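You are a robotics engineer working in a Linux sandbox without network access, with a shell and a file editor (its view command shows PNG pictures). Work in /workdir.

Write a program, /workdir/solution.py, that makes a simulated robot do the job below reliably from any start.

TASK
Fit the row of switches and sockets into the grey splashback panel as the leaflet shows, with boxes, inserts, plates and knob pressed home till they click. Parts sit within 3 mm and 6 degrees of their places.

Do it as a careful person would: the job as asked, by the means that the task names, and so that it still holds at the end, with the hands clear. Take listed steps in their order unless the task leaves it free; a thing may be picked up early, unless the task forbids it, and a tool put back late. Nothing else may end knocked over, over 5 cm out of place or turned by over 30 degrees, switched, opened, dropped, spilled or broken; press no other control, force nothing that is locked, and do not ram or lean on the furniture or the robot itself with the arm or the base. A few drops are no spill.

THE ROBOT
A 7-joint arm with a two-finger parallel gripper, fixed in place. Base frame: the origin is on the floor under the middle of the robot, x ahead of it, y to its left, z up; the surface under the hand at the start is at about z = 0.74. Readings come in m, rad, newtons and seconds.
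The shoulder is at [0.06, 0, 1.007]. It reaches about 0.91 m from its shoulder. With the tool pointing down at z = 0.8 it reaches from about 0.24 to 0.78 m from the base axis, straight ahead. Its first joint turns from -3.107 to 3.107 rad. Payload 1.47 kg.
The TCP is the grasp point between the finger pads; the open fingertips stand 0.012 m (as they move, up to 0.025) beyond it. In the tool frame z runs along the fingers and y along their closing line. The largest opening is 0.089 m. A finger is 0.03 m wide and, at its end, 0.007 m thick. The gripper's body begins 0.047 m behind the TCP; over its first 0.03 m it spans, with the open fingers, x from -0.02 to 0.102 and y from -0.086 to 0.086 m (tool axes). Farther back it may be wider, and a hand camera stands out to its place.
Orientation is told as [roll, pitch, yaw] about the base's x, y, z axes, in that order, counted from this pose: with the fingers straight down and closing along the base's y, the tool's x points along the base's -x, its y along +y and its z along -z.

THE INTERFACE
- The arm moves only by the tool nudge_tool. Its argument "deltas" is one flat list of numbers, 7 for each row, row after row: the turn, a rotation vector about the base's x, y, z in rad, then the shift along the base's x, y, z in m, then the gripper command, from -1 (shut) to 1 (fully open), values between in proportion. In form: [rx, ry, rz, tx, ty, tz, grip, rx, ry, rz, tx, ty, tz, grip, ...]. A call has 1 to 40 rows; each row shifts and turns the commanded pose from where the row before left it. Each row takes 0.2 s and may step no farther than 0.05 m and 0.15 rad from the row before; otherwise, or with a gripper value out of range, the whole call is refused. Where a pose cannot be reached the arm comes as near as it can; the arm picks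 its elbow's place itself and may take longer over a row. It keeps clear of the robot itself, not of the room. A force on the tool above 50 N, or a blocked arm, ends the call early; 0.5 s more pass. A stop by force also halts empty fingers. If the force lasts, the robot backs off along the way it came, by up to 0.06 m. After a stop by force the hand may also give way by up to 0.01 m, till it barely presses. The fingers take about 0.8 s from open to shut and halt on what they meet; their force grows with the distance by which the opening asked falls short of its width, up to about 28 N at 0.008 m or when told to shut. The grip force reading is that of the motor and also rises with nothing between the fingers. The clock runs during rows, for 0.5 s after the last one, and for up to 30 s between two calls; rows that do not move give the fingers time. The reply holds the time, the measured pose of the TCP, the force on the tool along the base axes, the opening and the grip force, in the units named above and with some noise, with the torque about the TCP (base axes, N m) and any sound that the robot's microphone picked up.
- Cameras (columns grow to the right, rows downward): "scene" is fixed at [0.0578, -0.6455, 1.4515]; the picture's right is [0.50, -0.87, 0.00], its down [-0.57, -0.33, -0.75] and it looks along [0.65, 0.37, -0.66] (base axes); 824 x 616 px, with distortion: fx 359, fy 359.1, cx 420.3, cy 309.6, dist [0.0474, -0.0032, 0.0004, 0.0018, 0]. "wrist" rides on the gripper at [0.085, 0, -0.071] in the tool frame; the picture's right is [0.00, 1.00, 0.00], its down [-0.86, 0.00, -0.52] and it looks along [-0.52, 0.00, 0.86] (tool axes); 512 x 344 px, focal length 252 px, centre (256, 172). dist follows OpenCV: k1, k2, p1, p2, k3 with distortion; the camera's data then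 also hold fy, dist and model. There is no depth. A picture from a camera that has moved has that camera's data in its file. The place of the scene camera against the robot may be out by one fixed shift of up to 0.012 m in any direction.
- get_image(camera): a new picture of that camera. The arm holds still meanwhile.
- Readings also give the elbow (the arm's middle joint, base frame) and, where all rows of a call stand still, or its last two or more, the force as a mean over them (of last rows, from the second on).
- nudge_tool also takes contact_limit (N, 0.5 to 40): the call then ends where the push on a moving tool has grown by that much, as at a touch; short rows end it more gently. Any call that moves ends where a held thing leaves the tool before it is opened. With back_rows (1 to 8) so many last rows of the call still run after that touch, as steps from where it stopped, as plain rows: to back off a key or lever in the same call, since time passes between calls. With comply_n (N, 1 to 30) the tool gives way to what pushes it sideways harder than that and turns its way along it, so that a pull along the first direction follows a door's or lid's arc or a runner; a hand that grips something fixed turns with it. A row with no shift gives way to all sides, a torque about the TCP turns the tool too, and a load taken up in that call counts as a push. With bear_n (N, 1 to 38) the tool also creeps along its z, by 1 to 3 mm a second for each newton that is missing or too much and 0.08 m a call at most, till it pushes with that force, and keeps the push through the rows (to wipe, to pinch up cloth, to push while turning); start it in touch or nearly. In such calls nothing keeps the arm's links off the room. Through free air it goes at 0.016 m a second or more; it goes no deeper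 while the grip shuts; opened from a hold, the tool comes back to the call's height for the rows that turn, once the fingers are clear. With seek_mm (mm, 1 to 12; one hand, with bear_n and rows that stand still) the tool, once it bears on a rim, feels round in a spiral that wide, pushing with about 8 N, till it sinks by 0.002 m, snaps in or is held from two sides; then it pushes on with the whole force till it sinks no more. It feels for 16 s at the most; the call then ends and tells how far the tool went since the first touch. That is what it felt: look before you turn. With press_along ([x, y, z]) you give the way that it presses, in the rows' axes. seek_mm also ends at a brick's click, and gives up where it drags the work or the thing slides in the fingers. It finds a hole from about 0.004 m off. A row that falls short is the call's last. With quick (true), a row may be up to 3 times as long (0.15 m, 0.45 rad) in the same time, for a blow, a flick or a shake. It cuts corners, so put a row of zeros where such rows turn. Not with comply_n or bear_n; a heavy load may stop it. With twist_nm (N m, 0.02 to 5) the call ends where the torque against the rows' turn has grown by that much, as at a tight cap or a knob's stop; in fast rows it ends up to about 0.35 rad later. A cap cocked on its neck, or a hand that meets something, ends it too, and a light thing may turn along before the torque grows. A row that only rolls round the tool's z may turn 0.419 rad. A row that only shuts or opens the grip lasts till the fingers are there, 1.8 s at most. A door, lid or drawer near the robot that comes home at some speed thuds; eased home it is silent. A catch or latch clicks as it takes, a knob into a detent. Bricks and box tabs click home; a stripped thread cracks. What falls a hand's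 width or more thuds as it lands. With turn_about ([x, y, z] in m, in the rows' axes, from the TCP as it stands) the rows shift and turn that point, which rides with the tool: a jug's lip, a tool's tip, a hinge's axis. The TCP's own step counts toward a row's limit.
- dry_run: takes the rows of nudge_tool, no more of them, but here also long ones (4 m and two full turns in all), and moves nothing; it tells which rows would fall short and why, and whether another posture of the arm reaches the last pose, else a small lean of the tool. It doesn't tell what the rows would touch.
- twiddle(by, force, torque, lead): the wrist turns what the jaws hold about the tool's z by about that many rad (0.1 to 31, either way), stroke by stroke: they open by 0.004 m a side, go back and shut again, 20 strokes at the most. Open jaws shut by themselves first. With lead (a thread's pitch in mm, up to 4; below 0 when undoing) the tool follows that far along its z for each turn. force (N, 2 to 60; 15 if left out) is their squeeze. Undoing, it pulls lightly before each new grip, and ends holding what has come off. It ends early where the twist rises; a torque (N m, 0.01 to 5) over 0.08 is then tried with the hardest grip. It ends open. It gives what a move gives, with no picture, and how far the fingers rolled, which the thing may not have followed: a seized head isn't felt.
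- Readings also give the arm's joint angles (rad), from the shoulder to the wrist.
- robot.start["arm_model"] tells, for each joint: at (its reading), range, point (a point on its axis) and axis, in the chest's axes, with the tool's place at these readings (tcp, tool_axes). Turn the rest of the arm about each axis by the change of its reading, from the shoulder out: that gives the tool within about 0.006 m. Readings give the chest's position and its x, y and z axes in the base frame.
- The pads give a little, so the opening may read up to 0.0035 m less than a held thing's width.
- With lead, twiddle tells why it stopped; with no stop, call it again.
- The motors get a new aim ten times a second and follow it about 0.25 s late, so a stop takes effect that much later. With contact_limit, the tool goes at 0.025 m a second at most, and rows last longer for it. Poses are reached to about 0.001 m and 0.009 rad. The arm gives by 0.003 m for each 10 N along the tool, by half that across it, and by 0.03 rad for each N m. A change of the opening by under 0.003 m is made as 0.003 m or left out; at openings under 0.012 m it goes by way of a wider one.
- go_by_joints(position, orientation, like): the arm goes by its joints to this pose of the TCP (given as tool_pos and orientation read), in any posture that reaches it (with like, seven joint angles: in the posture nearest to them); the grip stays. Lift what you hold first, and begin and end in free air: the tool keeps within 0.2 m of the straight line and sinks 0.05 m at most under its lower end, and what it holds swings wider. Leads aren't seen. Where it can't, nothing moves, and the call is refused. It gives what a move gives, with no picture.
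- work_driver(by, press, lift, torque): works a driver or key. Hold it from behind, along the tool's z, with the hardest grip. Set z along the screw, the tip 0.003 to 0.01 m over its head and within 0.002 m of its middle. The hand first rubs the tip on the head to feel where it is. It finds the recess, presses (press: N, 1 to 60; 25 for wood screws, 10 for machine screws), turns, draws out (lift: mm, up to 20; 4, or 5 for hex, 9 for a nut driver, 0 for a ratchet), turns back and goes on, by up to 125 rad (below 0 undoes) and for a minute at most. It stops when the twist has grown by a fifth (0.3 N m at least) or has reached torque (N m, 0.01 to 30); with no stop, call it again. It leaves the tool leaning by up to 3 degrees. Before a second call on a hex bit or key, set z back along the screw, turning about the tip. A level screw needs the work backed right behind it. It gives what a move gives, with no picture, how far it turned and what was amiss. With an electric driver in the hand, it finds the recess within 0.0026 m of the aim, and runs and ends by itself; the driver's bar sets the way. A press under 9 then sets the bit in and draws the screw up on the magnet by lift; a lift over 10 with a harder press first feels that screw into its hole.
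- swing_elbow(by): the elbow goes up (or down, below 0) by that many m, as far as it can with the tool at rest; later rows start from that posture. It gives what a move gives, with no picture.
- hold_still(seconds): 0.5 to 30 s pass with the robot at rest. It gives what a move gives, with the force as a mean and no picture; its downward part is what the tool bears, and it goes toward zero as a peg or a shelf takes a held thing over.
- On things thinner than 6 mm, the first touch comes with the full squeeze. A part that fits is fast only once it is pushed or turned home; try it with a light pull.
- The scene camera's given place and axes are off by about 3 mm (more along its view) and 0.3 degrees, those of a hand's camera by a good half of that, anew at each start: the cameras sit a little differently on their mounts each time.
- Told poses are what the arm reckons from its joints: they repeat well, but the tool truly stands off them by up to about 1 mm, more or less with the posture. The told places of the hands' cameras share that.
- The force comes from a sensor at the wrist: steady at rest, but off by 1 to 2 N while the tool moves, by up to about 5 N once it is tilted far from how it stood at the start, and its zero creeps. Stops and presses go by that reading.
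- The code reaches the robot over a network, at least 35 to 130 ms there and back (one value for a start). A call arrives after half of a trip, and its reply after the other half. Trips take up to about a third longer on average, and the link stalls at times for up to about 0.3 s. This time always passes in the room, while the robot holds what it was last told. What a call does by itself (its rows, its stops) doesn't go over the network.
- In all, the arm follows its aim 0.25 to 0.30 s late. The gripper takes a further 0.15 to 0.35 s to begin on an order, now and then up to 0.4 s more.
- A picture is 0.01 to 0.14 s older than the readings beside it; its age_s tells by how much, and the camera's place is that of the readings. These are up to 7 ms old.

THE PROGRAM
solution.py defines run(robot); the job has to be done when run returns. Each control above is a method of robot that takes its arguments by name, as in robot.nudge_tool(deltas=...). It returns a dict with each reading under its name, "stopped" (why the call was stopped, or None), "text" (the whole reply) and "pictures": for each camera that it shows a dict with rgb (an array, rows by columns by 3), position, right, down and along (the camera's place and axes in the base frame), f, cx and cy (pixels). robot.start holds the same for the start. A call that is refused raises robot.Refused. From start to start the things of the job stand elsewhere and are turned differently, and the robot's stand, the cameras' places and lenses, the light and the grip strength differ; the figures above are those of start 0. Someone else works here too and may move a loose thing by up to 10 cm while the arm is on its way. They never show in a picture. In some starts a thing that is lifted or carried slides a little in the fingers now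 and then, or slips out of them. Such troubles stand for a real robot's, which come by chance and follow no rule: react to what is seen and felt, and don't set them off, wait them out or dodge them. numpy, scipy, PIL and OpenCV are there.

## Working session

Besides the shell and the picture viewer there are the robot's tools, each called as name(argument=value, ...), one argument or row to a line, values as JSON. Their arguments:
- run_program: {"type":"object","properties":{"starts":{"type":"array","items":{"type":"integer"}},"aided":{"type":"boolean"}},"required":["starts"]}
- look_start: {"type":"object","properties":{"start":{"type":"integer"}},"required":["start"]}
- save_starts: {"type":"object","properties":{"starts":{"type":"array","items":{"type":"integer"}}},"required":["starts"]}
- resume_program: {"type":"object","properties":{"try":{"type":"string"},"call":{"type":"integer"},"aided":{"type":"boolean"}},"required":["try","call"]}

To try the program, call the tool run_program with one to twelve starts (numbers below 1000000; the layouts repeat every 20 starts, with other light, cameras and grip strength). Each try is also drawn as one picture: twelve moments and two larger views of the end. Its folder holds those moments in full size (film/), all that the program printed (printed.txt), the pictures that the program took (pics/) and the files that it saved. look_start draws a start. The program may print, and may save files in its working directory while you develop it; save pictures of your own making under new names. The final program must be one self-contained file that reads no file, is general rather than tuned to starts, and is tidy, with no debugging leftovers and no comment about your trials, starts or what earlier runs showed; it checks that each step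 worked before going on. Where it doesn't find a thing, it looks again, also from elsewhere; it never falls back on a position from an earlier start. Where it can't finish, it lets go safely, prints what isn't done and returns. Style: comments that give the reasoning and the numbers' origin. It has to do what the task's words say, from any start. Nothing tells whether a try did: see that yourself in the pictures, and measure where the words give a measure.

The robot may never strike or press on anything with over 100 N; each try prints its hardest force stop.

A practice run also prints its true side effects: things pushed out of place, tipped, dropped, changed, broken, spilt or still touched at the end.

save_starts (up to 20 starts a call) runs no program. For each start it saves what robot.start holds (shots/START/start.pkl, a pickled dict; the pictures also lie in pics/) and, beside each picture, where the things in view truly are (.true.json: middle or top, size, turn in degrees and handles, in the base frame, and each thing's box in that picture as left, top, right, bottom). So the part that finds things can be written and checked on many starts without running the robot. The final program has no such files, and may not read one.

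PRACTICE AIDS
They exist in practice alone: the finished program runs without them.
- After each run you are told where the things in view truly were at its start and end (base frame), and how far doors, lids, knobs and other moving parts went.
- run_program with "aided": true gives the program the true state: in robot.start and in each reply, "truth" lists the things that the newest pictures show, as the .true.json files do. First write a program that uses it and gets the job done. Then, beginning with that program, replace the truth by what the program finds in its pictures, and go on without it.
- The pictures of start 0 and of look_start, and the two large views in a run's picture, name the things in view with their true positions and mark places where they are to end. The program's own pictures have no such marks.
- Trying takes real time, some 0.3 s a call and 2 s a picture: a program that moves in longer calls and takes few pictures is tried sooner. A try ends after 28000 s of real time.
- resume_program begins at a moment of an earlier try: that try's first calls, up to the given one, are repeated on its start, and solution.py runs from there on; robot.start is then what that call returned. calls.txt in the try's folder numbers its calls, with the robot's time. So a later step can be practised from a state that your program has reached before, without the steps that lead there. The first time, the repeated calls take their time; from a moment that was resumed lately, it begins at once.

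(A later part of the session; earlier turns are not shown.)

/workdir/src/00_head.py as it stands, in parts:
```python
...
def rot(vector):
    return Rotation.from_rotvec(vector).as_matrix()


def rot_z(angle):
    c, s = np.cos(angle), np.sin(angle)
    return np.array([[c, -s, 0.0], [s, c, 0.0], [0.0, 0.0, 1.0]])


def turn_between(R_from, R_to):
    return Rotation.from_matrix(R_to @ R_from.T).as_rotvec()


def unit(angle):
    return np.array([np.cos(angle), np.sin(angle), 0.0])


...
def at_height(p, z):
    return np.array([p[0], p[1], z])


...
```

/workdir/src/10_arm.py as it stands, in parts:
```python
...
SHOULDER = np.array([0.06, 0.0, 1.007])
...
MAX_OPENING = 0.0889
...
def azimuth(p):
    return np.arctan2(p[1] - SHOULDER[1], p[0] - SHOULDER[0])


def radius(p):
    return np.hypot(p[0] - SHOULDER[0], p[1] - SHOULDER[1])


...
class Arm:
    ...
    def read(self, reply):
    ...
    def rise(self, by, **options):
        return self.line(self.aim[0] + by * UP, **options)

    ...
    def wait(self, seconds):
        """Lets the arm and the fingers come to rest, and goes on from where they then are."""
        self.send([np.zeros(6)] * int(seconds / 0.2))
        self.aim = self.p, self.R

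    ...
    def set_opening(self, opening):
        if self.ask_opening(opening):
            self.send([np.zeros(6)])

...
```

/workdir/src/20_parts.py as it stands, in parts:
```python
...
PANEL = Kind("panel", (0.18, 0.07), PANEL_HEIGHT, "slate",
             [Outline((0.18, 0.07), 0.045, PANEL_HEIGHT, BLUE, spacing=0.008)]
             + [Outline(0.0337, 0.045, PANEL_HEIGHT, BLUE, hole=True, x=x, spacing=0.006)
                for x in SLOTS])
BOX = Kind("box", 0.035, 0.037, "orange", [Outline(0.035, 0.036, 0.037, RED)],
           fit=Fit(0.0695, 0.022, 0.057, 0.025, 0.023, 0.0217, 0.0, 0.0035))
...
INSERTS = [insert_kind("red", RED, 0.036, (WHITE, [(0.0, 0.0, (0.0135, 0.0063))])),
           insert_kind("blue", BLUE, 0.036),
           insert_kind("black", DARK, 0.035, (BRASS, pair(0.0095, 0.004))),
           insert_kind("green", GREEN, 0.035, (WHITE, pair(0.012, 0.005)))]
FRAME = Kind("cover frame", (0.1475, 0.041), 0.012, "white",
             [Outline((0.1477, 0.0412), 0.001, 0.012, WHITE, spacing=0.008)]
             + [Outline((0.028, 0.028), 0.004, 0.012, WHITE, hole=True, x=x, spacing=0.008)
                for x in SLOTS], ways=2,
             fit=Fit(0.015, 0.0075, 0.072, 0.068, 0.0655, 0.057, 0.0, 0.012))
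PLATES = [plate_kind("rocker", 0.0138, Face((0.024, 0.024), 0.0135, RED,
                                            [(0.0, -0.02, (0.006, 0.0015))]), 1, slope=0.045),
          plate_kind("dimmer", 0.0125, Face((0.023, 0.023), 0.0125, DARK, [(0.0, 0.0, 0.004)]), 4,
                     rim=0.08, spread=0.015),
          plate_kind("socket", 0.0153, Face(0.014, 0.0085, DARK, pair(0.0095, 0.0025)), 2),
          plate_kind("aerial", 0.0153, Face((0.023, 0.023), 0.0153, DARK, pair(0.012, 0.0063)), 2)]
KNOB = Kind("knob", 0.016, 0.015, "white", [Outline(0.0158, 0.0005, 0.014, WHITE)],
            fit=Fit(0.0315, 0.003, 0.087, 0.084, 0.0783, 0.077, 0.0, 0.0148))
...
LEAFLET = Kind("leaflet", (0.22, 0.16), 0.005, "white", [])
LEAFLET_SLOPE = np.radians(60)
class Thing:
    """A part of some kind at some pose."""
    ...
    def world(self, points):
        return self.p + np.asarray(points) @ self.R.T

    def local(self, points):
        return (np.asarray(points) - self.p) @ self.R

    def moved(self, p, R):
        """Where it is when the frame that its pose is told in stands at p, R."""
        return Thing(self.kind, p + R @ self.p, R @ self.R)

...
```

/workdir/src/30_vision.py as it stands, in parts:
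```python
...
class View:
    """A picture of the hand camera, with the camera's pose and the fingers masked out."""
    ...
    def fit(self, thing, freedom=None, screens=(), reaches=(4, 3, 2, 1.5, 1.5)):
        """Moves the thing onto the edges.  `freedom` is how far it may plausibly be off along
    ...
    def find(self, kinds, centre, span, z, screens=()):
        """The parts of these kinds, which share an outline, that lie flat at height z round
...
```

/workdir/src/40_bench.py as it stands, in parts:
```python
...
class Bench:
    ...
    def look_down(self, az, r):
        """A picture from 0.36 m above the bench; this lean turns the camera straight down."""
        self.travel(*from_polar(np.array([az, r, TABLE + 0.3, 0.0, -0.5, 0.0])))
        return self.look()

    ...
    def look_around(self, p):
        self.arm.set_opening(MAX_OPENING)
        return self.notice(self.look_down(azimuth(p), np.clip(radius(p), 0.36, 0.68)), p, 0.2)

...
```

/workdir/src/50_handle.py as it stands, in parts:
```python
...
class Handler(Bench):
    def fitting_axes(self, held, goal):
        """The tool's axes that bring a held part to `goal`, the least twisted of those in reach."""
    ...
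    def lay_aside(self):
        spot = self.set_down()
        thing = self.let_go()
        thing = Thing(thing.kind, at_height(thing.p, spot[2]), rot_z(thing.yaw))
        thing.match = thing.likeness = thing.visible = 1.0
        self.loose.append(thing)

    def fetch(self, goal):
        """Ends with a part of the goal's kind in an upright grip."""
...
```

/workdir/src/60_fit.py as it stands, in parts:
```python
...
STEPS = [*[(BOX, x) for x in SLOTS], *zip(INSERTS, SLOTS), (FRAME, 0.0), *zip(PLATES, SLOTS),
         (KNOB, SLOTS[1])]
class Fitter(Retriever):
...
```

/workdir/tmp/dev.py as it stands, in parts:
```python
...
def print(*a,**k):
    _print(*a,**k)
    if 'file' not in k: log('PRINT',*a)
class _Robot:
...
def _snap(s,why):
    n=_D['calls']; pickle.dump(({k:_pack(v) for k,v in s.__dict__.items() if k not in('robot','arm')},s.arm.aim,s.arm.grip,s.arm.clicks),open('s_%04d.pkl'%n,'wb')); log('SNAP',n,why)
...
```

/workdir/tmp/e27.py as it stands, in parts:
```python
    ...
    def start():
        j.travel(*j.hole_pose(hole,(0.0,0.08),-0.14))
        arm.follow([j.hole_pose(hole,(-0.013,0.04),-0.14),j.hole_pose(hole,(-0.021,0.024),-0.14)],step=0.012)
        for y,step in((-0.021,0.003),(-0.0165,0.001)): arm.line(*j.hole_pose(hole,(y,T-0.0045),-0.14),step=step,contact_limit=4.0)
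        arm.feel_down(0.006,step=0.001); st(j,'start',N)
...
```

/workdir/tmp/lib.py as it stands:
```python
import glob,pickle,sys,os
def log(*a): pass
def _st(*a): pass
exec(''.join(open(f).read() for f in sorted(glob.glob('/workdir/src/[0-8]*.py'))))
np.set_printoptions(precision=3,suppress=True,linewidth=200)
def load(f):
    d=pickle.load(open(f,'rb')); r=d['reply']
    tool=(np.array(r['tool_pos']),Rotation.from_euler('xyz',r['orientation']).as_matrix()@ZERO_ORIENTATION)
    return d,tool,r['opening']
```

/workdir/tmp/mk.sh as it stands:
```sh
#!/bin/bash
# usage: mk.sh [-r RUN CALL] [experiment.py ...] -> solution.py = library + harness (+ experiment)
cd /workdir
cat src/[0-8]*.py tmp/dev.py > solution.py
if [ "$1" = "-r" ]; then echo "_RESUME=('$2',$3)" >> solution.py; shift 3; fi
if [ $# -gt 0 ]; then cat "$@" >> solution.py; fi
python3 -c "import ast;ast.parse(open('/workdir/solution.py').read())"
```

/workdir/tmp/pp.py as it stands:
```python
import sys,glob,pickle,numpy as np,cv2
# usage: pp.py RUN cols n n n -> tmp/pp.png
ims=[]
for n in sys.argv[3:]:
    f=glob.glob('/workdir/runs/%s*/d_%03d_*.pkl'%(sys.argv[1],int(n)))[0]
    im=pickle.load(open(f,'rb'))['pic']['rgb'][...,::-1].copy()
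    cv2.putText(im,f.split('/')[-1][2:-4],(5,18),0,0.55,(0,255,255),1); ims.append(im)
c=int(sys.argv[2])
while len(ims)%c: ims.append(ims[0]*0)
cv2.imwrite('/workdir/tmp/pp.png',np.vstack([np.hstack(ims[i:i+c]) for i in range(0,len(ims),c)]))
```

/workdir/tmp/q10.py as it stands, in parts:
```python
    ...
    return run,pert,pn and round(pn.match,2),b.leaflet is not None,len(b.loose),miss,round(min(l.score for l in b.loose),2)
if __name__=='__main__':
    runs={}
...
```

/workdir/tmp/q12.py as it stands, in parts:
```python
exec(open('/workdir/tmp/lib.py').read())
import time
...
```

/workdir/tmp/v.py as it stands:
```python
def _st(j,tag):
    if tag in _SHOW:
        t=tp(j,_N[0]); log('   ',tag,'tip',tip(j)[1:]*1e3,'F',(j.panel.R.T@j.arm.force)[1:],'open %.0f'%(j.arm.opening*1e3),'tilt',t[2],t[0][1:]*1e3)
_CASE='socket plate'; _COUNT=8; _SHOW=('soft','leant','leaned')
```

```bash
cd /workdir; cat > tmp/lay.py <<'E'
import json,glob,re,pickle
exec(open('/workdir/tmp/lib.py').read())
PAN={}
for f in sorted(glob.glob('/workdir/runs/*/log.txt')):
    n=int(re.search(r'start(\d+)',f).group(1))%20
    m=re.search(r'\] panel \[ *([-\d.]+) +([-\d.]+) +([-\d.]+) *\] yaw ([-\d.]+)',open(f).read())
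    if m: PAN[n]=Thing(PANEL,np.array([float(x) for x in m.groups()[:3]])/1e3,rot_z(float(m.group(4))))
KINDS=[BOX,FRAME,KNOB,*INSERTS,*PLATES]
def layout(n):
    T={}
    for f in glob.glob('/workdir/shots/%d/pics/*.true.json'%n):
        for t in json.load(open(f))['things']: T[(t['name'],tuple(t['centre']))]=t
    things=[];leaf=None
    for t in T.values():
        if t['name']=='leaflet':
            R=rot_z(np.radians(t['yaw']))@rot([LEAFLET_SLOPE,0,0]); leaf=Thing(LEAFLET,t['centre'],R); continue
        k=[k for k in KINDS if k.name.split()[0] in t['name'] and k.name.split()[-1] in t['name']]
        if k:
            th=Thing(k[0],at_height(t['centre'],0.74),rot_z(np.radians(t['yaw']))); th.match=th.likeness=th.visible=1; things.append(th)
    return PAN.get(n),things,leaf
def draw(im,P,t,col,S=450):
    h=np.ones(2)*t.kind.half
    pts=[t.kind.half*unit(a) for a in np.arange(0,6.3,.3)] if t.kind.round else [(h[0],h[1],0),(-h[0],h[1],0),(-h[0],-h[1],0),(h[0],-h[1],0)]
    cv2.polylines(im,[px(P,t.world(pts))],True,col,1)
def px(P,w,S=400):
    q=P.local(w); return np.c_[240+S*q[:,0],120-S*q[:,1]].astype(np.int32)
def picture(n):
    P,things,leaf=layout(n); im=np.full((230,480,3),255,np.uint8); cv2.putText(im,str(n),(3,15),0,.5,(0,0,0))
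    if P is None: return im
    draw(im,P,P,(120,60,0))
    for t in things: draw(im,P,t,(0,120,255) if t.kind is BOX else (0,0,200) if t.kind in INSERTS else (90,90,90))
    if leaf: cv2.polylines(im,[px(P,leaf.world([(-.21,-.15,0),(.21,-.15,0)]))],False,(0,150,0),2)
    cv2.polylines(im,[px(P,np.array([SHOULDER+0.26*unit(a) for a in np.arange(0,6.4,.1)]))],False,(200,200,200),1)
    return im
if __name__=='__main__':
    print(sorted(PAN))
    ims=[picture(n) for n in range(20)]
    cv2.imwrite('/workdir/tmp/lay.png',np.vstack([np.hstack(ims[i:i+4]) for i in range(0,20,4)]))
E
python3 tmp/lay.py
```

```text
[0, 1, 2, 3, 4, 5, 6, 7, 8, 9, 10, 11, 12, 13, 14, 15, 16, 17, 18, 19]
```

View /workdir/tmp/lay.png

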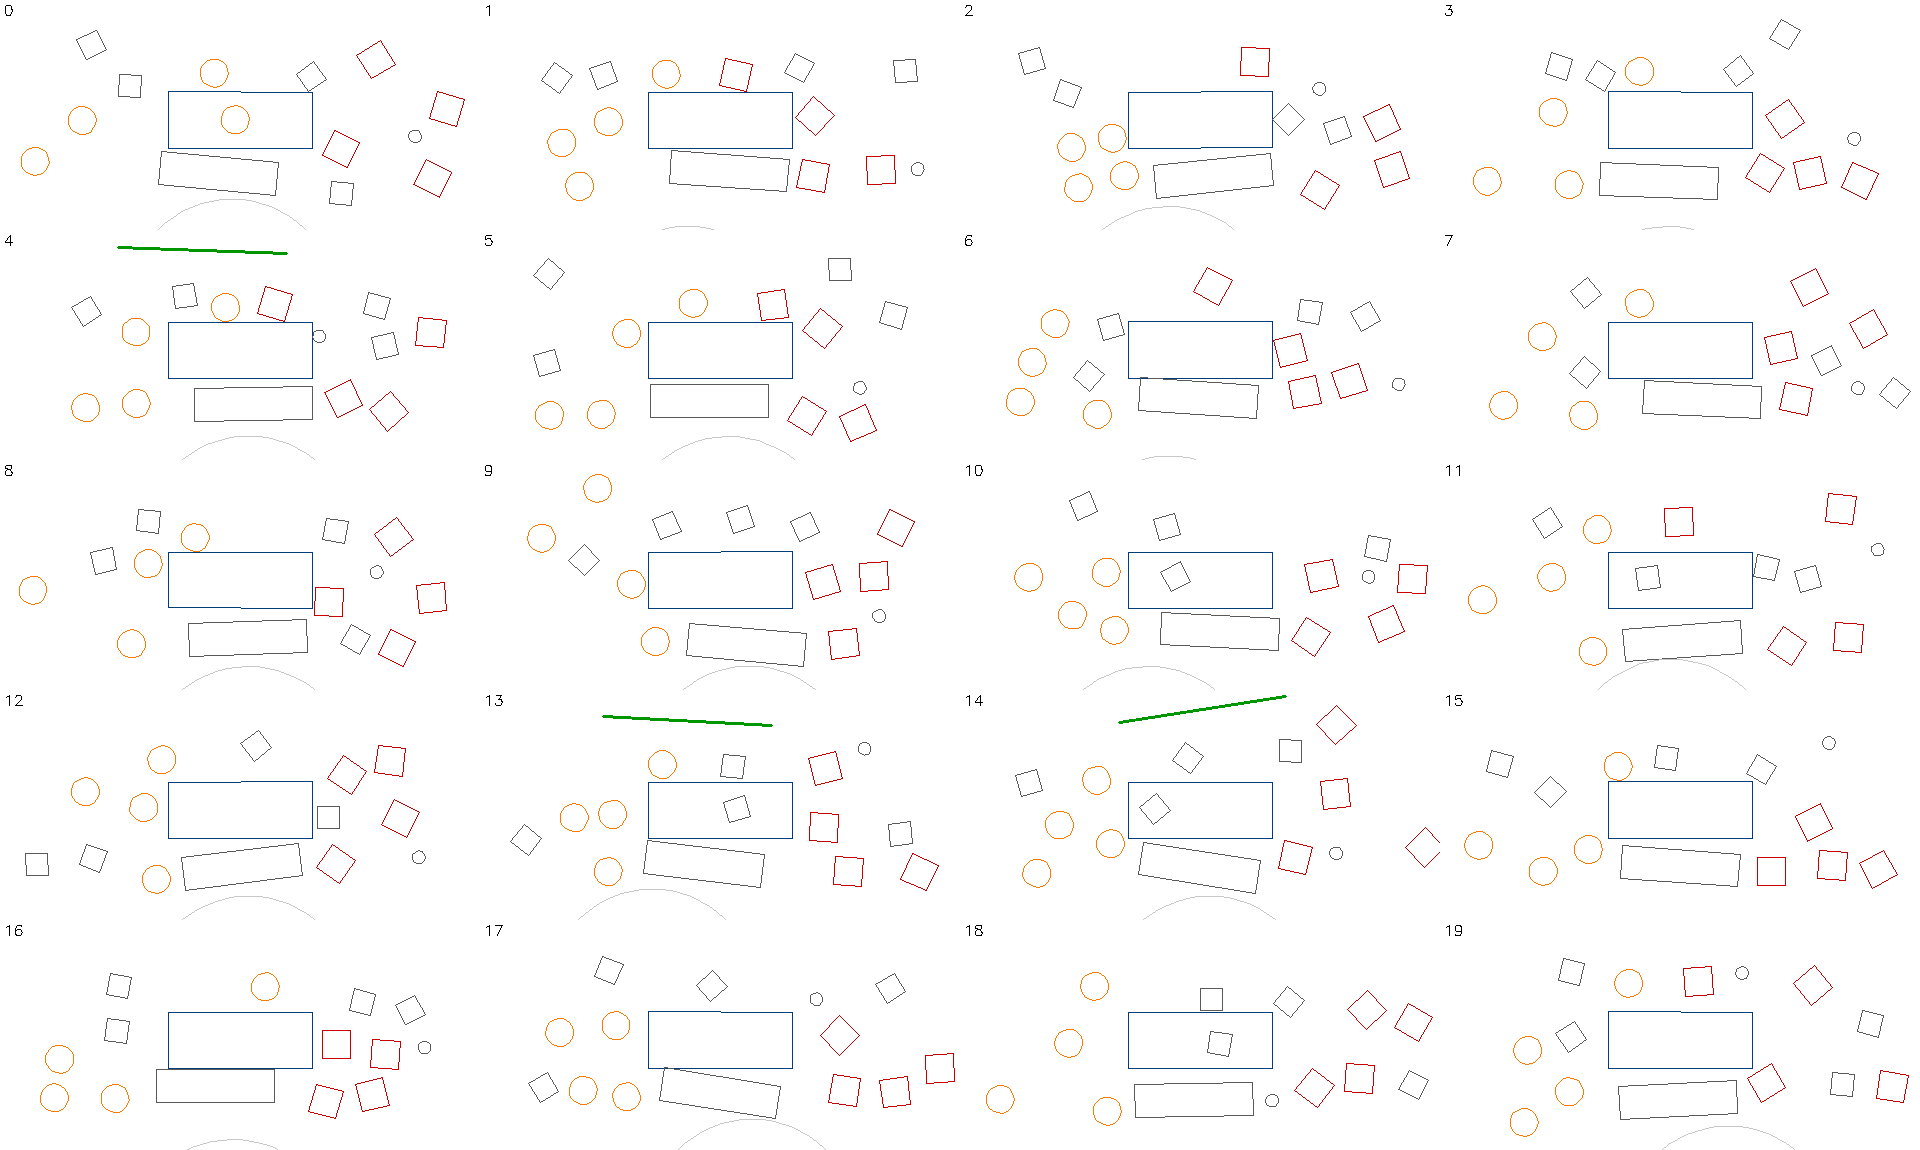

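```bash
cd /workdir; cat > tmp/e42.py <<'E'
def truth_of(kind):
    key=kind.name.split(); T=[t for t in _D['truth'] or [] if key[0] in t['name'] and key[-1] in t['name']]
    return T[0] if T else None
def stray(j,p):
    az,r=azimuth(p),radius(p)
    j.arm.set_opening(MAX_OPENING)
    for da,dr in ((0,0.07),(0.13,-0.06),(-0.13,-0.06)):
        j.look_down(az+da/r,np.clip(r+dr-0.04,0.33,0.68))
def forced(j,kind,rng):
    arm=j.arm; x=[x for k,x in STEPS if k is kind][0]; goal=Thing(kind,j.panel.world([x,0,kind.fit.seat]),j.panel.R)
    j.fetch(goal); held=j.held; R=j.fitting_axes(held,goal); p=goal.world([0.0,-0.09,0.1-kind.fit.seat])-R@held.p
    route=j.route(p,R,0.0)+[(p,R)]; far=rng.uniform(0.0,0.14); p0=arm.p.copy()
    route2=j.route.__func__
    keep=[q for q in route if np.linalg.norm((q[0]-p0)[:2])<far] or route[:1]
    if len(keep)==len(route):
        rest=far-np.linalg.norm((p-p0)[:2]); keep=keep+[(p+rest*j.panel.R[:,1],R)]
    rows=[]
    for q,A in keep:
        shift,turn=q-arm.aim[0],turn_between(arm.aim[1],A); n=int(max(np.linalg.norm(shift)/0.04,np.linalg.norm(turn)/0.14))+1
        rows+=[np.r_[turn,shift]/n]*n; arm.aim=q,A
    rows=rows[:39]+[np.zeros(6)]
    g=2*(j.hold+0.006)/MAX_OPENING-1
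    arm.read(j.robot.nudge_tool(deltas=[float(v) for i,r in enumerate(rows) for v in (*r,g if i>=len(rows)-3 else -1.0)])); arm.grip=g
    arm.wait(0.8); t=j.held.moved(arm.p,arm.R); j.held=None; arm.rise(0.04)
    return t
def run(robot):
    j=Fitter(_Robot(robot)); rng=np.random.default_rng(_SEED); kinds=list(_DROP)
    for rnd in range(_ROUNDS):
        for kind in list(kinds):
            try: t=forced(j,kind,rng)
            except Dropped as d: t=d.thing; j.arm.rise(0.04); log('REAL DROP')
            except Trouble as e:
                log('TROUBLE',e); kinds.remove(kind)
                if j.held: j.lay_aside()
                continue
            j.look_around(t.p); tr=truth_of(kind)
            bad=tr is None or tr['tilt']>3 or tr['foot_top_z'][0]>0.743
            log('OUTCOME',kind.name,'from',j.panel.local(t.p)*1e3,'BAD' if bad else 'ok',tr and (j.panel.local(tr['centre'])*1e3,tr['tilt'],tr['foot_top_z']))
            if bad: kinds.remove(kind); stray(j,t.p); log('PICS',_D['n']-2); _snap(j,'stray '+kind.name)
E
for r in 210 213 218; do tmp/L 082_start$r "SNAP.*(red ins|cover|rocker)"; done; echo "_SEED=1; _ROUNDS=3; _DROP=[*INSERTS,FRAME,*PLATES,KNOB]" > tmp/v.py
```

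```text
[190|389] SNAP 190 fit_part red insert
[322|624] SNAP 322 fit_part cover frame
[343|660] SNAP 343 fit_part rocker plate
[197|388] SNAP 197 fit_part red insert
[305|574] SNAP 305 fit_part cover frame
[320|612] SNAP 320 fit_part cover frame
[236|467] SNAP 236 fit_part red insert
[355|682] SNAP 355 fit_part cover frame
[378|725] SNAP 378 fit_part rocker plate
```

```bash
cd /workdir; tmp/mk.sh -r 082_start213 197 tmp/e42.py tmp/v.py
```

```text
(no output)
```

resume_program(
  try="082_start213",
  call=197,
  aided=true,
)

```text
start 213: the program ran to its end; ended at 1050 s after 357 calls; force stops 0; side effects: none; picture: runs/088_start213/film.png
truly, at the start (base frame, m): cover frame middle [0.383, -0.13, 0.746], turned -97.0 degrees; flush box middle [0.632, -0.026, 0.758], turned -3.0 degrees; flush box middle [0.364, 0.11, 0.758], turned -17.0 degrees; flush box middle [0.507, 0.099, 0.758], turned -102.0 degrees; flush box middle [0.498, 0.195, 0.758], turned 4.0 degrees; red light switch insert middle [0.474, -0.429, 0.758], turned -3.0 degrees; blue dimmer insert middle [0.622, -0.433, 0.766], turned 14.0 degrees; black socket insert middle [0.364, -0.49, 0.758], turned -94.0 degrees; green aerial insert middle [0.362, -0.668, 0.758], turned -25.0 degrees; rocker plate middle [0.458, -0.621, 0.748], turned -84.0 degrees; dimmer plate middle [0.627, -0.202, 0.746], turned -6.0 degrees; socket plate middle [0.52, -0.212, 0.748], turned 108.0 degrees; aerial plate middle [0.443, 0.315, 0.748], turned -38.0 degrees; dimmer knob middle [0.671, -0.531, 0.747], turned -117.0 degrees; leaflet middle [0.815, -0.093, 0.873], turned -93.0 degrees
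truly, at the end (base frame, m): cover frame middle [0.462, -0.168, 0.804], turned -89.0 degrees; flush box middle [0.518, -0.276, 0.78], turned 0.0 degrees; flush box middle [0.518, -0.063, 0.78], turned -43.0 degrees; flush box middle [0.518, -0.134, 0.78], turned -114.0 degrees; flush box middle [0.518, -0.205, 0.78], turned -19.0 degrees; red light switch insert middle [0.395, -0.373, 0.758], turned -40.0 degrees; blue dimmer insert middle [0.581, -0.337, 0.823], turned 35.0 degrees; black socket insert middle [0.382, -0.485, 0.758], turned -109.0 degrees; green aerial insert middle [0.492, -0.392, 0.758], turned 93.0 degrees; rocker plate middle [0.458, -0.492, 0.748], turned -44.0 degrees; dimmer plate middle [0.541, -0.175, 0.805], turned -5.0 degrees; socket plate middle [0.355, -0.301, 0.748], turned -44.0 degrees; aerial plate middle [0.514, 0.176, 0.748], turned -67.0 degrees; dimmer knob middle [0.388, -0.607, 0.755], turned -177.0 degrees; leaflet middle [0.815, -0.093, 0.873], turned -93.0 degrees
```

```bash
cd /workdir; tmp/L 088 "OUTCOME|TROUBLE|REAL|PICS|SNAP|STOPP" 170
```

```text
[210|411] OUTCOME red insert from [202.9 -32.1  71.2] ok (array([222.5, -43.8,  18.3]), 0, [0.74, 0.776])
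[222|433] OUTCOME blue insert from [143.9  52.8  69.8] BAD (array([167.5,  63.2,  83.3]), 0, [0.797, 0.849])
[228|441] PICS 5
[228|441] SNAP 228 stray blue insert
[240|462] OUTCOME black insert from [ 304.2 -144.2   44.9] ok (array([ 329.5, -158.8,   18.3]), 0, [0.74, 0.776])
[263|507] OUTCOME green insert from [218.8 -53.5  69.7] ok (array([256.5,  11.2,  19.3]), 2, [0.739, 0.779])
[275|532] OUTCOME cover frame from [ -20.7 -112.4   69.5] ok (array([ -25.5, -125.8,    6.3]), 0, [0.74, 0.752])
[298|579] OUTCOME rocker plate from [306.4 -22.4  47.5] ok (array([321.5, -34.8,   8.3]), 0, [0.74, 0.755])
[310|600] OUTCOME dimmer plate from [-3.7  0.6 70.3] BAD (array([ 5.5, 23.2, 65.3]), 0, [0.799, 0.811])
[316|608] PICS 20
[316|608] SNAP 316 stray dimmer plate
[328|629] OUTCOME socket plate from [ 142.6 -123.9   69.7] ok (array([ 169.5, -138.8,    8.3]), 0, [0.74, 0.755])
[340|652] OUTCOME aerial plate from [-436.2  -44.1   43.7] ok (array([-446.5,  -51.8,    8.3]), 0, [0.74, 0.755])
[363|697] OUTCOME knob from [ 441.2 -141.5   44.6] ok (array([ 440.5, -140.8,    7.3]), 0, [0.74, 0.755])
[386|740] OUTCOME red insert from [147.9 -55.5  70.5] ok (array([ 197.5, -119.8,   18.3]), 0, [0.74, 0.776])
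[398|763] OUTCOME black insert from [ 263.5 -124.7   48.2] ok (array([ 302.5, -132.8,   18.3]), 0, [0.74, 0.776])
[410|785] OUTCOME green insert from [230.7  -8.7  68.2] ok (array([272.5,  -1.8,  18.3]), 0, [0.74, 0.776])
[422|809] OUTCOME cover frame from [ -0.1 -25.8 100.4] BAD (array([ -1.5, -55.8,  64.3]), 2, [0.796, 0.812])
[428|817] PICS 39
[428|817] SNAP 428 stray cover frame
[440|838] OUTCOME rocker plate from [291.3 -28.6  47.4] ok (array([331.5, -65.8,   8.3]), 0, [0.74, 0.755])
[452|862] OUTCOME socket plate from [ 162.9 -163.2   48.4] ok (array([ 159.5, -196.8,    8.3]), 0, [0.74, 0.755])
[464|884] OUTCOME aerial plate from [-446.6  -52.2   44.3] ok (array([-443.5,  -50.8,    8.3]), 0, [0.74, 0.755])
[476|910] OUTCOME knob from [ 406.  -120.7   44.6] BAD (array([ 437.5, -129.8,   15.3]), 87, [0.734, 0.776])
[482|917] PICS 50
[482|917] SNAP 482 stray knob
[494|939] OUTCOME red insert from [ 178.9 -124.4   68.8] ok (array([ 203.5, -122.8,   18.3]), 0, [0.74, 0.776])
[506|961] OUTCOME black insert from [ 284.8 -125.4   48.2] ok (array([ 315.5, -135.8,   18.3]), 0, [0.74, 0.776])
[518|983] OUTCOME green insert from [205.  -34.9  70.6] ok (array([222.5, -25.8,  18.3]), 0, [0.74, 0.776])
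[530|1004] OUTCOME rocker plate from [312.3 -59.2  48.4] ok (array([322.5, -59.8,   8.3]), 0, [0.74, 0.755])
[542|1026] OUTCOME socket plate from [ 122.9 -155.9   47.3] ok (array([ 131.5, -162.8,    8.3]), 0, [0.74, 0.755])
[554|1050] OUTCOME aerial plate from [-319.6    1.1   45. ] ok (array([-345.5,   -3.8,    8.3]), 0, [0.74, 0.755])
```

```bash
cd /workdir; echo "_SEED=2; _ROUNDS=5; _DROP=[FRAME,*PLATES,KNOB]" > tmp/v.py; tmp/mk.sh -r 082_start218 355 tmp/e42.py tmp/v.py
```

```text
(no output)
```

resume_program(
  try="082_start218",
  call=355,
  aided=true,
)

```text
start 218: the program ran to its end; ended at 967 s after 169 calls; force stops 0; side effects: none; picture: runs/089_start218/film.png
truly, at the start (base frame, m): cover frame middle [0.468, -0.005, 0.746], turned 91.0 degrees; flush box middle [0.611, 0.307, 0.758], turned 40.0 degrees; flush box middle [0.471, 0.479, 0.758], turned -177.0 degrees; flush box middle [0.753, 0.243, 0.758], turned -81.0 degrees; flush box middle [0.441, 0.212, 0.758], turned -179.0 degrees; red light switch insert middle [0.693, -0.438, 0.758], turned 43.0 degrees; blue dimmer insert middle [0.522, -0.419, 0.766], turned 86.0 degrees; black socket insert middle [0.662, -0.554, 0.758], turned 150.0 degrees; green aerial insert middle [0.498, -0.307, 0.758], turned -38.0 degrees; rocker plate middle [0.505, -0.555, 0.748], turned -118.0 degrees; dimmer plate middle [0.609, -0.07, 0.746], turned -10.0 degrees; socket plate middle [0.714, -0.244, 0.748], turned 140.0 degrees; aerial plate middle [0.719, -0.049, 0.748], turned 1.0 degrees; dimmer knob middle [0.467, -0.201, 0.747], turned 101.0 degrees
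truly, at the end (base frame, m):
```

```bash
cd /workdir; tmp/L 089 "OUTCOME.*BAD|TROUBLE|REAL|PICS|SNAP|STOPP" 170; tmp/L 089 "OUTCOME.* ok " | wc -l;  echo "_SEED=3; _ROUNDS=8; _DROP=[*INSERTS]" > tmp/v.py; tmp/mk.sh -r 082_start210 190 tmp/e42.py tmp/v.py
```

```text
[392|749] OUTCOME dimmer plate from [195.5  17.5  82.4] BAD (array([217.4,  51. ,  16.5]), 156, [0.74, 0.774])
[398|757] PICS 7
[398|757] SNAP 398 stray dimmer plate
[422|799] OUTCOME aerial plate from [66.5 29.2 98.5] BAD (array([ 79.2, 141.8,   7.5]), 180, [0.74, 0.755])
[428|806] PICS 14
[428|806] SNAP 428 stray aerial plate
[440|828] OUTCOME knob from [  96.5 -112.5   68.4] BAD (array([ 106.6, -122.2,   13.5]), 26, [0.74, 0.768])
[446|835] PICS 19
[446|835] SNAP 446 stray knob
[482|903] OUTCOME socket plate from [196.9  81.   68. ] BAD None
[488|910] PICS 28
[488|910] SNAP 488 stray socket plate
[500|932] OUTCOME cover frame from [ -0.8 -35.3  99.6] BAD None
[506|940] PICS 33
[506|940] SNAP 506 stray cover frame
[518|960] OUTCOME rocker plate from [443.6 -57.1  45.2] BAD None
[524|967] PICS 38
[524|967] SNAP 524 stray rocker plate
5
```

resume_program(
  try="082_start210",
  call=190,
  aided=true,
)

```text
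start 210: the program ran to its end; ended at 885 s after 278 calls; force stops 0; side effects: none; picture: runs/090_start210/film.png
truly, at the start (base frame, m): cover frame middle [0.431, 0.12, 0.746], turned -48.0 degrees; flush box middle [0.335, 0.426, 0.758], turned 164.0 degrees; flush box middle [0.2, 0.41, 0.758], turned -132.0 degrees; flush box middle [0.247, 0.309, 0.758], turned -175.0 degrees; flush box middle [0.19, 0.554, 0.758], turned -70.0 degrees; red light switch insert middle [0.709, 0.039, 0.758], turned -123.0 degrees; blue dimmer insert middle [0.582, -0.05, 0.766], turned -78.0 degrees; black socket insert middle [0.864, -0.128, 0.758], turned -138.0 degrees; green aerial insert middle [0.738, -0.161, 0.758], turned 67.0 degrees; rocker plate middle [0.857, -0.012, 0.748], turned 124.0 degrees; dimmer plate middle [0.522, 0.398, 0.746], turned -120.0 degrees; socket plate middle [0.45, 0.295, 0.748], turned 73.0 degrees; aerial plate middle [0.412, 0.583, 0.748], turned 158.0 degrees; dimmer knob middle [0.79, -0.047, 0.747], turned -175.0 degrees
truly, at the end (base frame, m): cover frame middle [0.432, 0.119, 0.746], turned -48.0 degrees; flush box middle [0.461, 0.271, 0.78], turned 109.0 degrees; flush box middle [0.512, 0.221, 0.78], turned -157.0 degrees; flush box middle [0.411, 0.321, 0.78], turned 172.0 degrees; red light switch insert middle [0.762, 0.18, 0.758], turned 93.0 degrees; blue dimmer insert middle [0.495, 0.05, 0.775], turned -93.0 degrees; black socket insert middle [0.562, 0.17, 0.793], turned 24.0 degrees; green aerial insert middle [0.587, 0.032, 0.764], turned 143.0 degrees; rocker plate middle [0.857, -0.012, 0.748], turned 124.0 degrees; dimmer plate middle [0.522, 0.398, 0.746], turned -120.0 degrees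; socket plate middle [0.283, 0.532, 0.748], turned 79.0 degrees; aerial plate middle [0.412, 0.583, 0.748], turned 158.0 degrees; dimmer knob middle [0.793, -0.046, 0.747], turned -176.0 degrees
```

```bash
cd /workdir; tmp/L 090 "OUTCOME.*BAD|TROUBLE|REAL|PICS|SNAP|STOPP" 170; tmp/L 090 "OUTCOME.* ok " | wc -l
```

```text
[310|606] OUTCOME red insert from [220.4  25.1  68.9] BAD (array([241.1, 148. ,  17.7]), 180, [0.74, 0.776])
[316|614] PICS 20
[316|614] SNAP 316 stray red insert
[378|734] OUTCOME black insert from [152.  -52.5  70.4] BAD (array([213.8, -52.1,  29.7]), 34, [0.729, 0.81])
[384|742] PICS 33
[384|742] SNAP 384 stray black insert
[408|785] OUTCOME blue insert from [100.  -85.4  70.2] BAD (array([ 144.6, -132.8,   34.7]), 25, [0.731, 0.82])
[414|793] PICS 40
[414|793] SNAP 414 stray blue insert
[462|878] OUTCOME green insert from [224.3 -76.   68.7] BAD (array([222.3, -80.4,  23.7]), 15, [0.736, 0.792])
[468|885] PICS 51
[468|885] SNAP 468 stray green insert
16
```

```bash
cd /workdir; python3 tmp/pp.py 089 3 7 14 19 28 33 38; cp tmp/pp.png tmp/pp1.png; python3 tmp/pp.py 090 3 20 21 33 40 51 52
```

```text
(no output)
```

View /workdir/tmp/pp1.png

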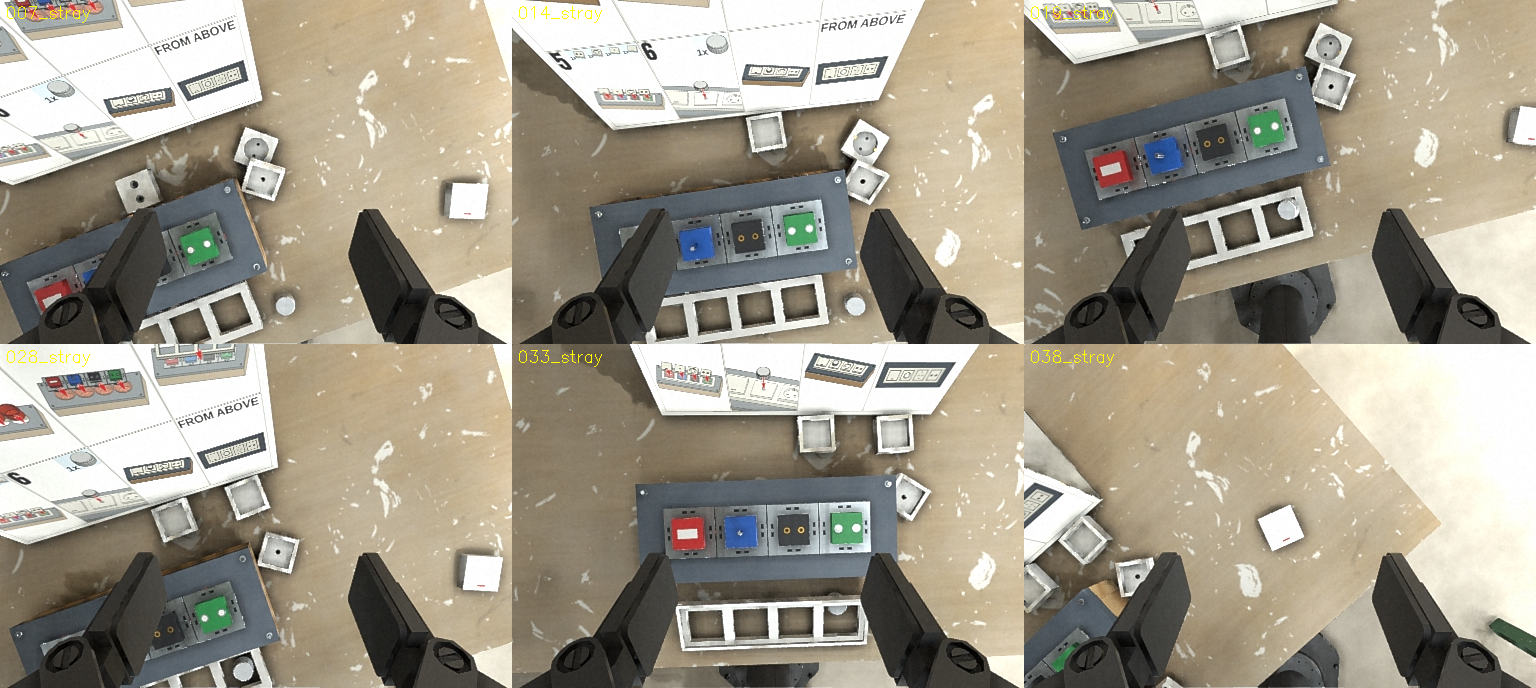

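View /workdir/tmp/pp.png

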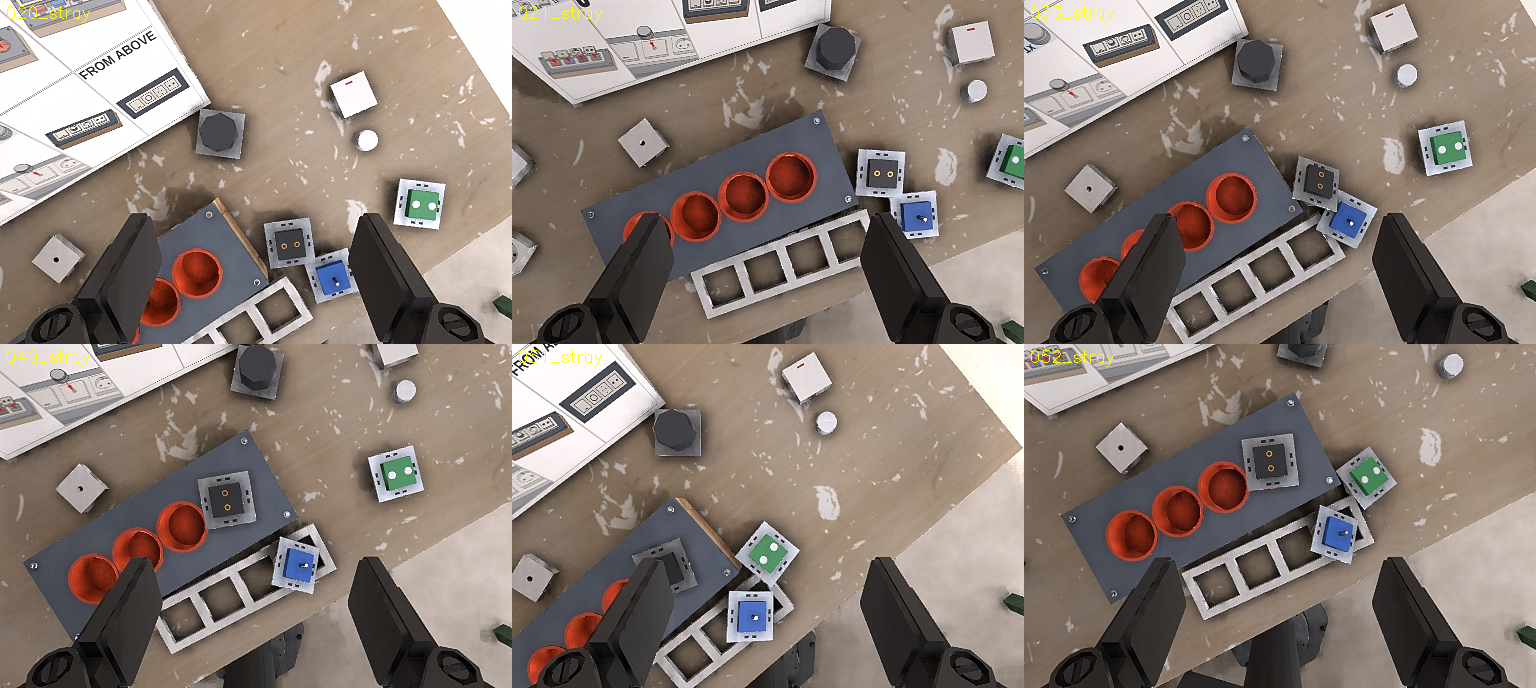

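```bash
cd /workdir; cat > tmp/o1.py <<'E'
exec(open('/workdir/tmp/lib.py').read())
def view_of(f):
    d,tool,op=load(f); v=View(d['pic'],tool,op,d['gains'],d['mount']); return d,v,Thing(PANEL,*d['panel'])
def pic(run,n): return glob.glob('/workdir/runs/%s*/d_%03d_*.pkl'%(run,n))[0]
if __name__=='__main__':
  for run,ns in (('089',(7,8,19,28,29,33,34)),('090',(20,33,40,51))):
    for n in ns:
        d,v,P=view_of(pic(run,n)); out=[]
        for g in ([PLATES,[FRAME],[KNOB]] if run=='089' else [[k] for k in INSERTS]):
            for t in v.find(g,P.world([0.15,0,0]),0.25,P.p[2],[P]):
                if t.score>0.3: out.append('%s %s m%.2f l%.2f'%(t.kind.name[:6],np.round(P.local(t.p)[:2]*1e3).astype(int),t.match,t.likeness))
        print(run,n,'; '.join(out))
E
python3 tmp/o1.py; python3 - <<'E'
import glob,pickle,cv2,numpy as np
def crop(run,n,x,y,s=40):
    im=pickle.load(open(glob.glob('/workdir/runs/%s*/d_%03d_*.pkl'%(run,n))[0],'rb'))['pic']['rgb'][...,::-1]
    return cv2.resize(im[y-s:y+s,x-s:x+s],None,fx=4,fy=4,interpolation=cv2.INTER_CUBIC)
cv2.imwrite('/workdir/tmp/pp.png',np.vstack([np.hstack([crop('089',28,278,208),crop('089',28,245,153),crop('089',28,175,175),crop('089',19,265,208)]),np.hstack([crop('090',20,220,133),crop('090',33,293,182),crop('090',40,297,222),crop('090',20,366,140)])]))
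E
```

```text
089 7 aerial [ 29 102] m1.00 l0.95; dimmer [218  51] m0.85 l0.42; socket [225  98] m0.85 l0.76; aerial [  43 -120] m0.63 l0.38; socket [ -26 -121] m0.58 l0.42; socket [ 108 -157] m0.55 l0.43; cover  [ -12 -135] m0.53 l1.00; knob [ 182 -151] m0.94 l1.00; knob [ 45 102] m0.50 l0.80; knob [237  52] m0.47 l1.00; knob [221  33] m0.41 l1.00
089 8 aerial [ 29 101] m1.00 l0.93; cover  [ -12 -138] m0.65 l1.00; knob [ 186 -157] m0.68 l1.00; knob [331 -96] m0.41 l1.00; knob [224 114] m0.41 l1.00; knob [243  54] m0.41 l1.00
089 19 dimmer [221  46] m0.91 l0.33; socket [229 103] m0.88 l0.78; cover  [ -12 -136] m0.84 l1.00; knob [ 107 -124] m0.75 l1.00; knob [ 94 131] m0.47 l1.00; knob [222  26] m0.47 l1.00; knob [335 -95] m0.41 l1.00
089 28 dimmer [218  39] m1.00 l0.40; knob [ 104 -123] m1.00 l1.00; knob [203 136] m0.44 l1.00; knob [ 61 196] m0.44 l1.00; knob [131 188] m0.41 l1.00
089 29 cover  [  -9 -126] m0.83 l1.00; cover  [ 97 -18] m0.44 l0.72; knob [205 137] m0.50 l1.00; knob [331 -93] m0.47 l1.00; knob [ 124 -242] m0.47 l1.00; knob [ 80 131] m0.41 l1.00; knob [234  43] m0.41 l1.00
089 33 cover  [  75 -157] m0.52 l0.97; knob [ 106 -127] m0.88 l0.88; knob [ 84 142] m0.50 l1.00; knob [329 -94] m0.44 l1.00; knob [ 158 -179] m0.42 l0.86; knob [ -72 -169] m0.41 l0.73; knob [196 123] m0.41 l1.00
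089 34 socket [212 138] m0.91 l0.31; cover  [   5 -153] m0.73 l1.00; knob [ 106 -127] m0.64 l1.00; knob [ 76 137] m0.50 l1.00; knob [ 147 -126] m0.50 l0.84; knob [140 189] m0.42 l1.00; knob [ 75 154] m0.41 l0.95
090 20 blue i [ 259 -128] m0.95 l1.00; black  [234 -49] m0.97 l0.95
090 33 blue i [ 226 -122] m0.87 l1.00; green  [ 407 -113] m1.00 l0.99
090 40 green  [342 -91] m0.98 l0.99
090 51 blue i [ 142 -134] m0.53 l0.98; green  [223 -80] m0.68 l0.81
```

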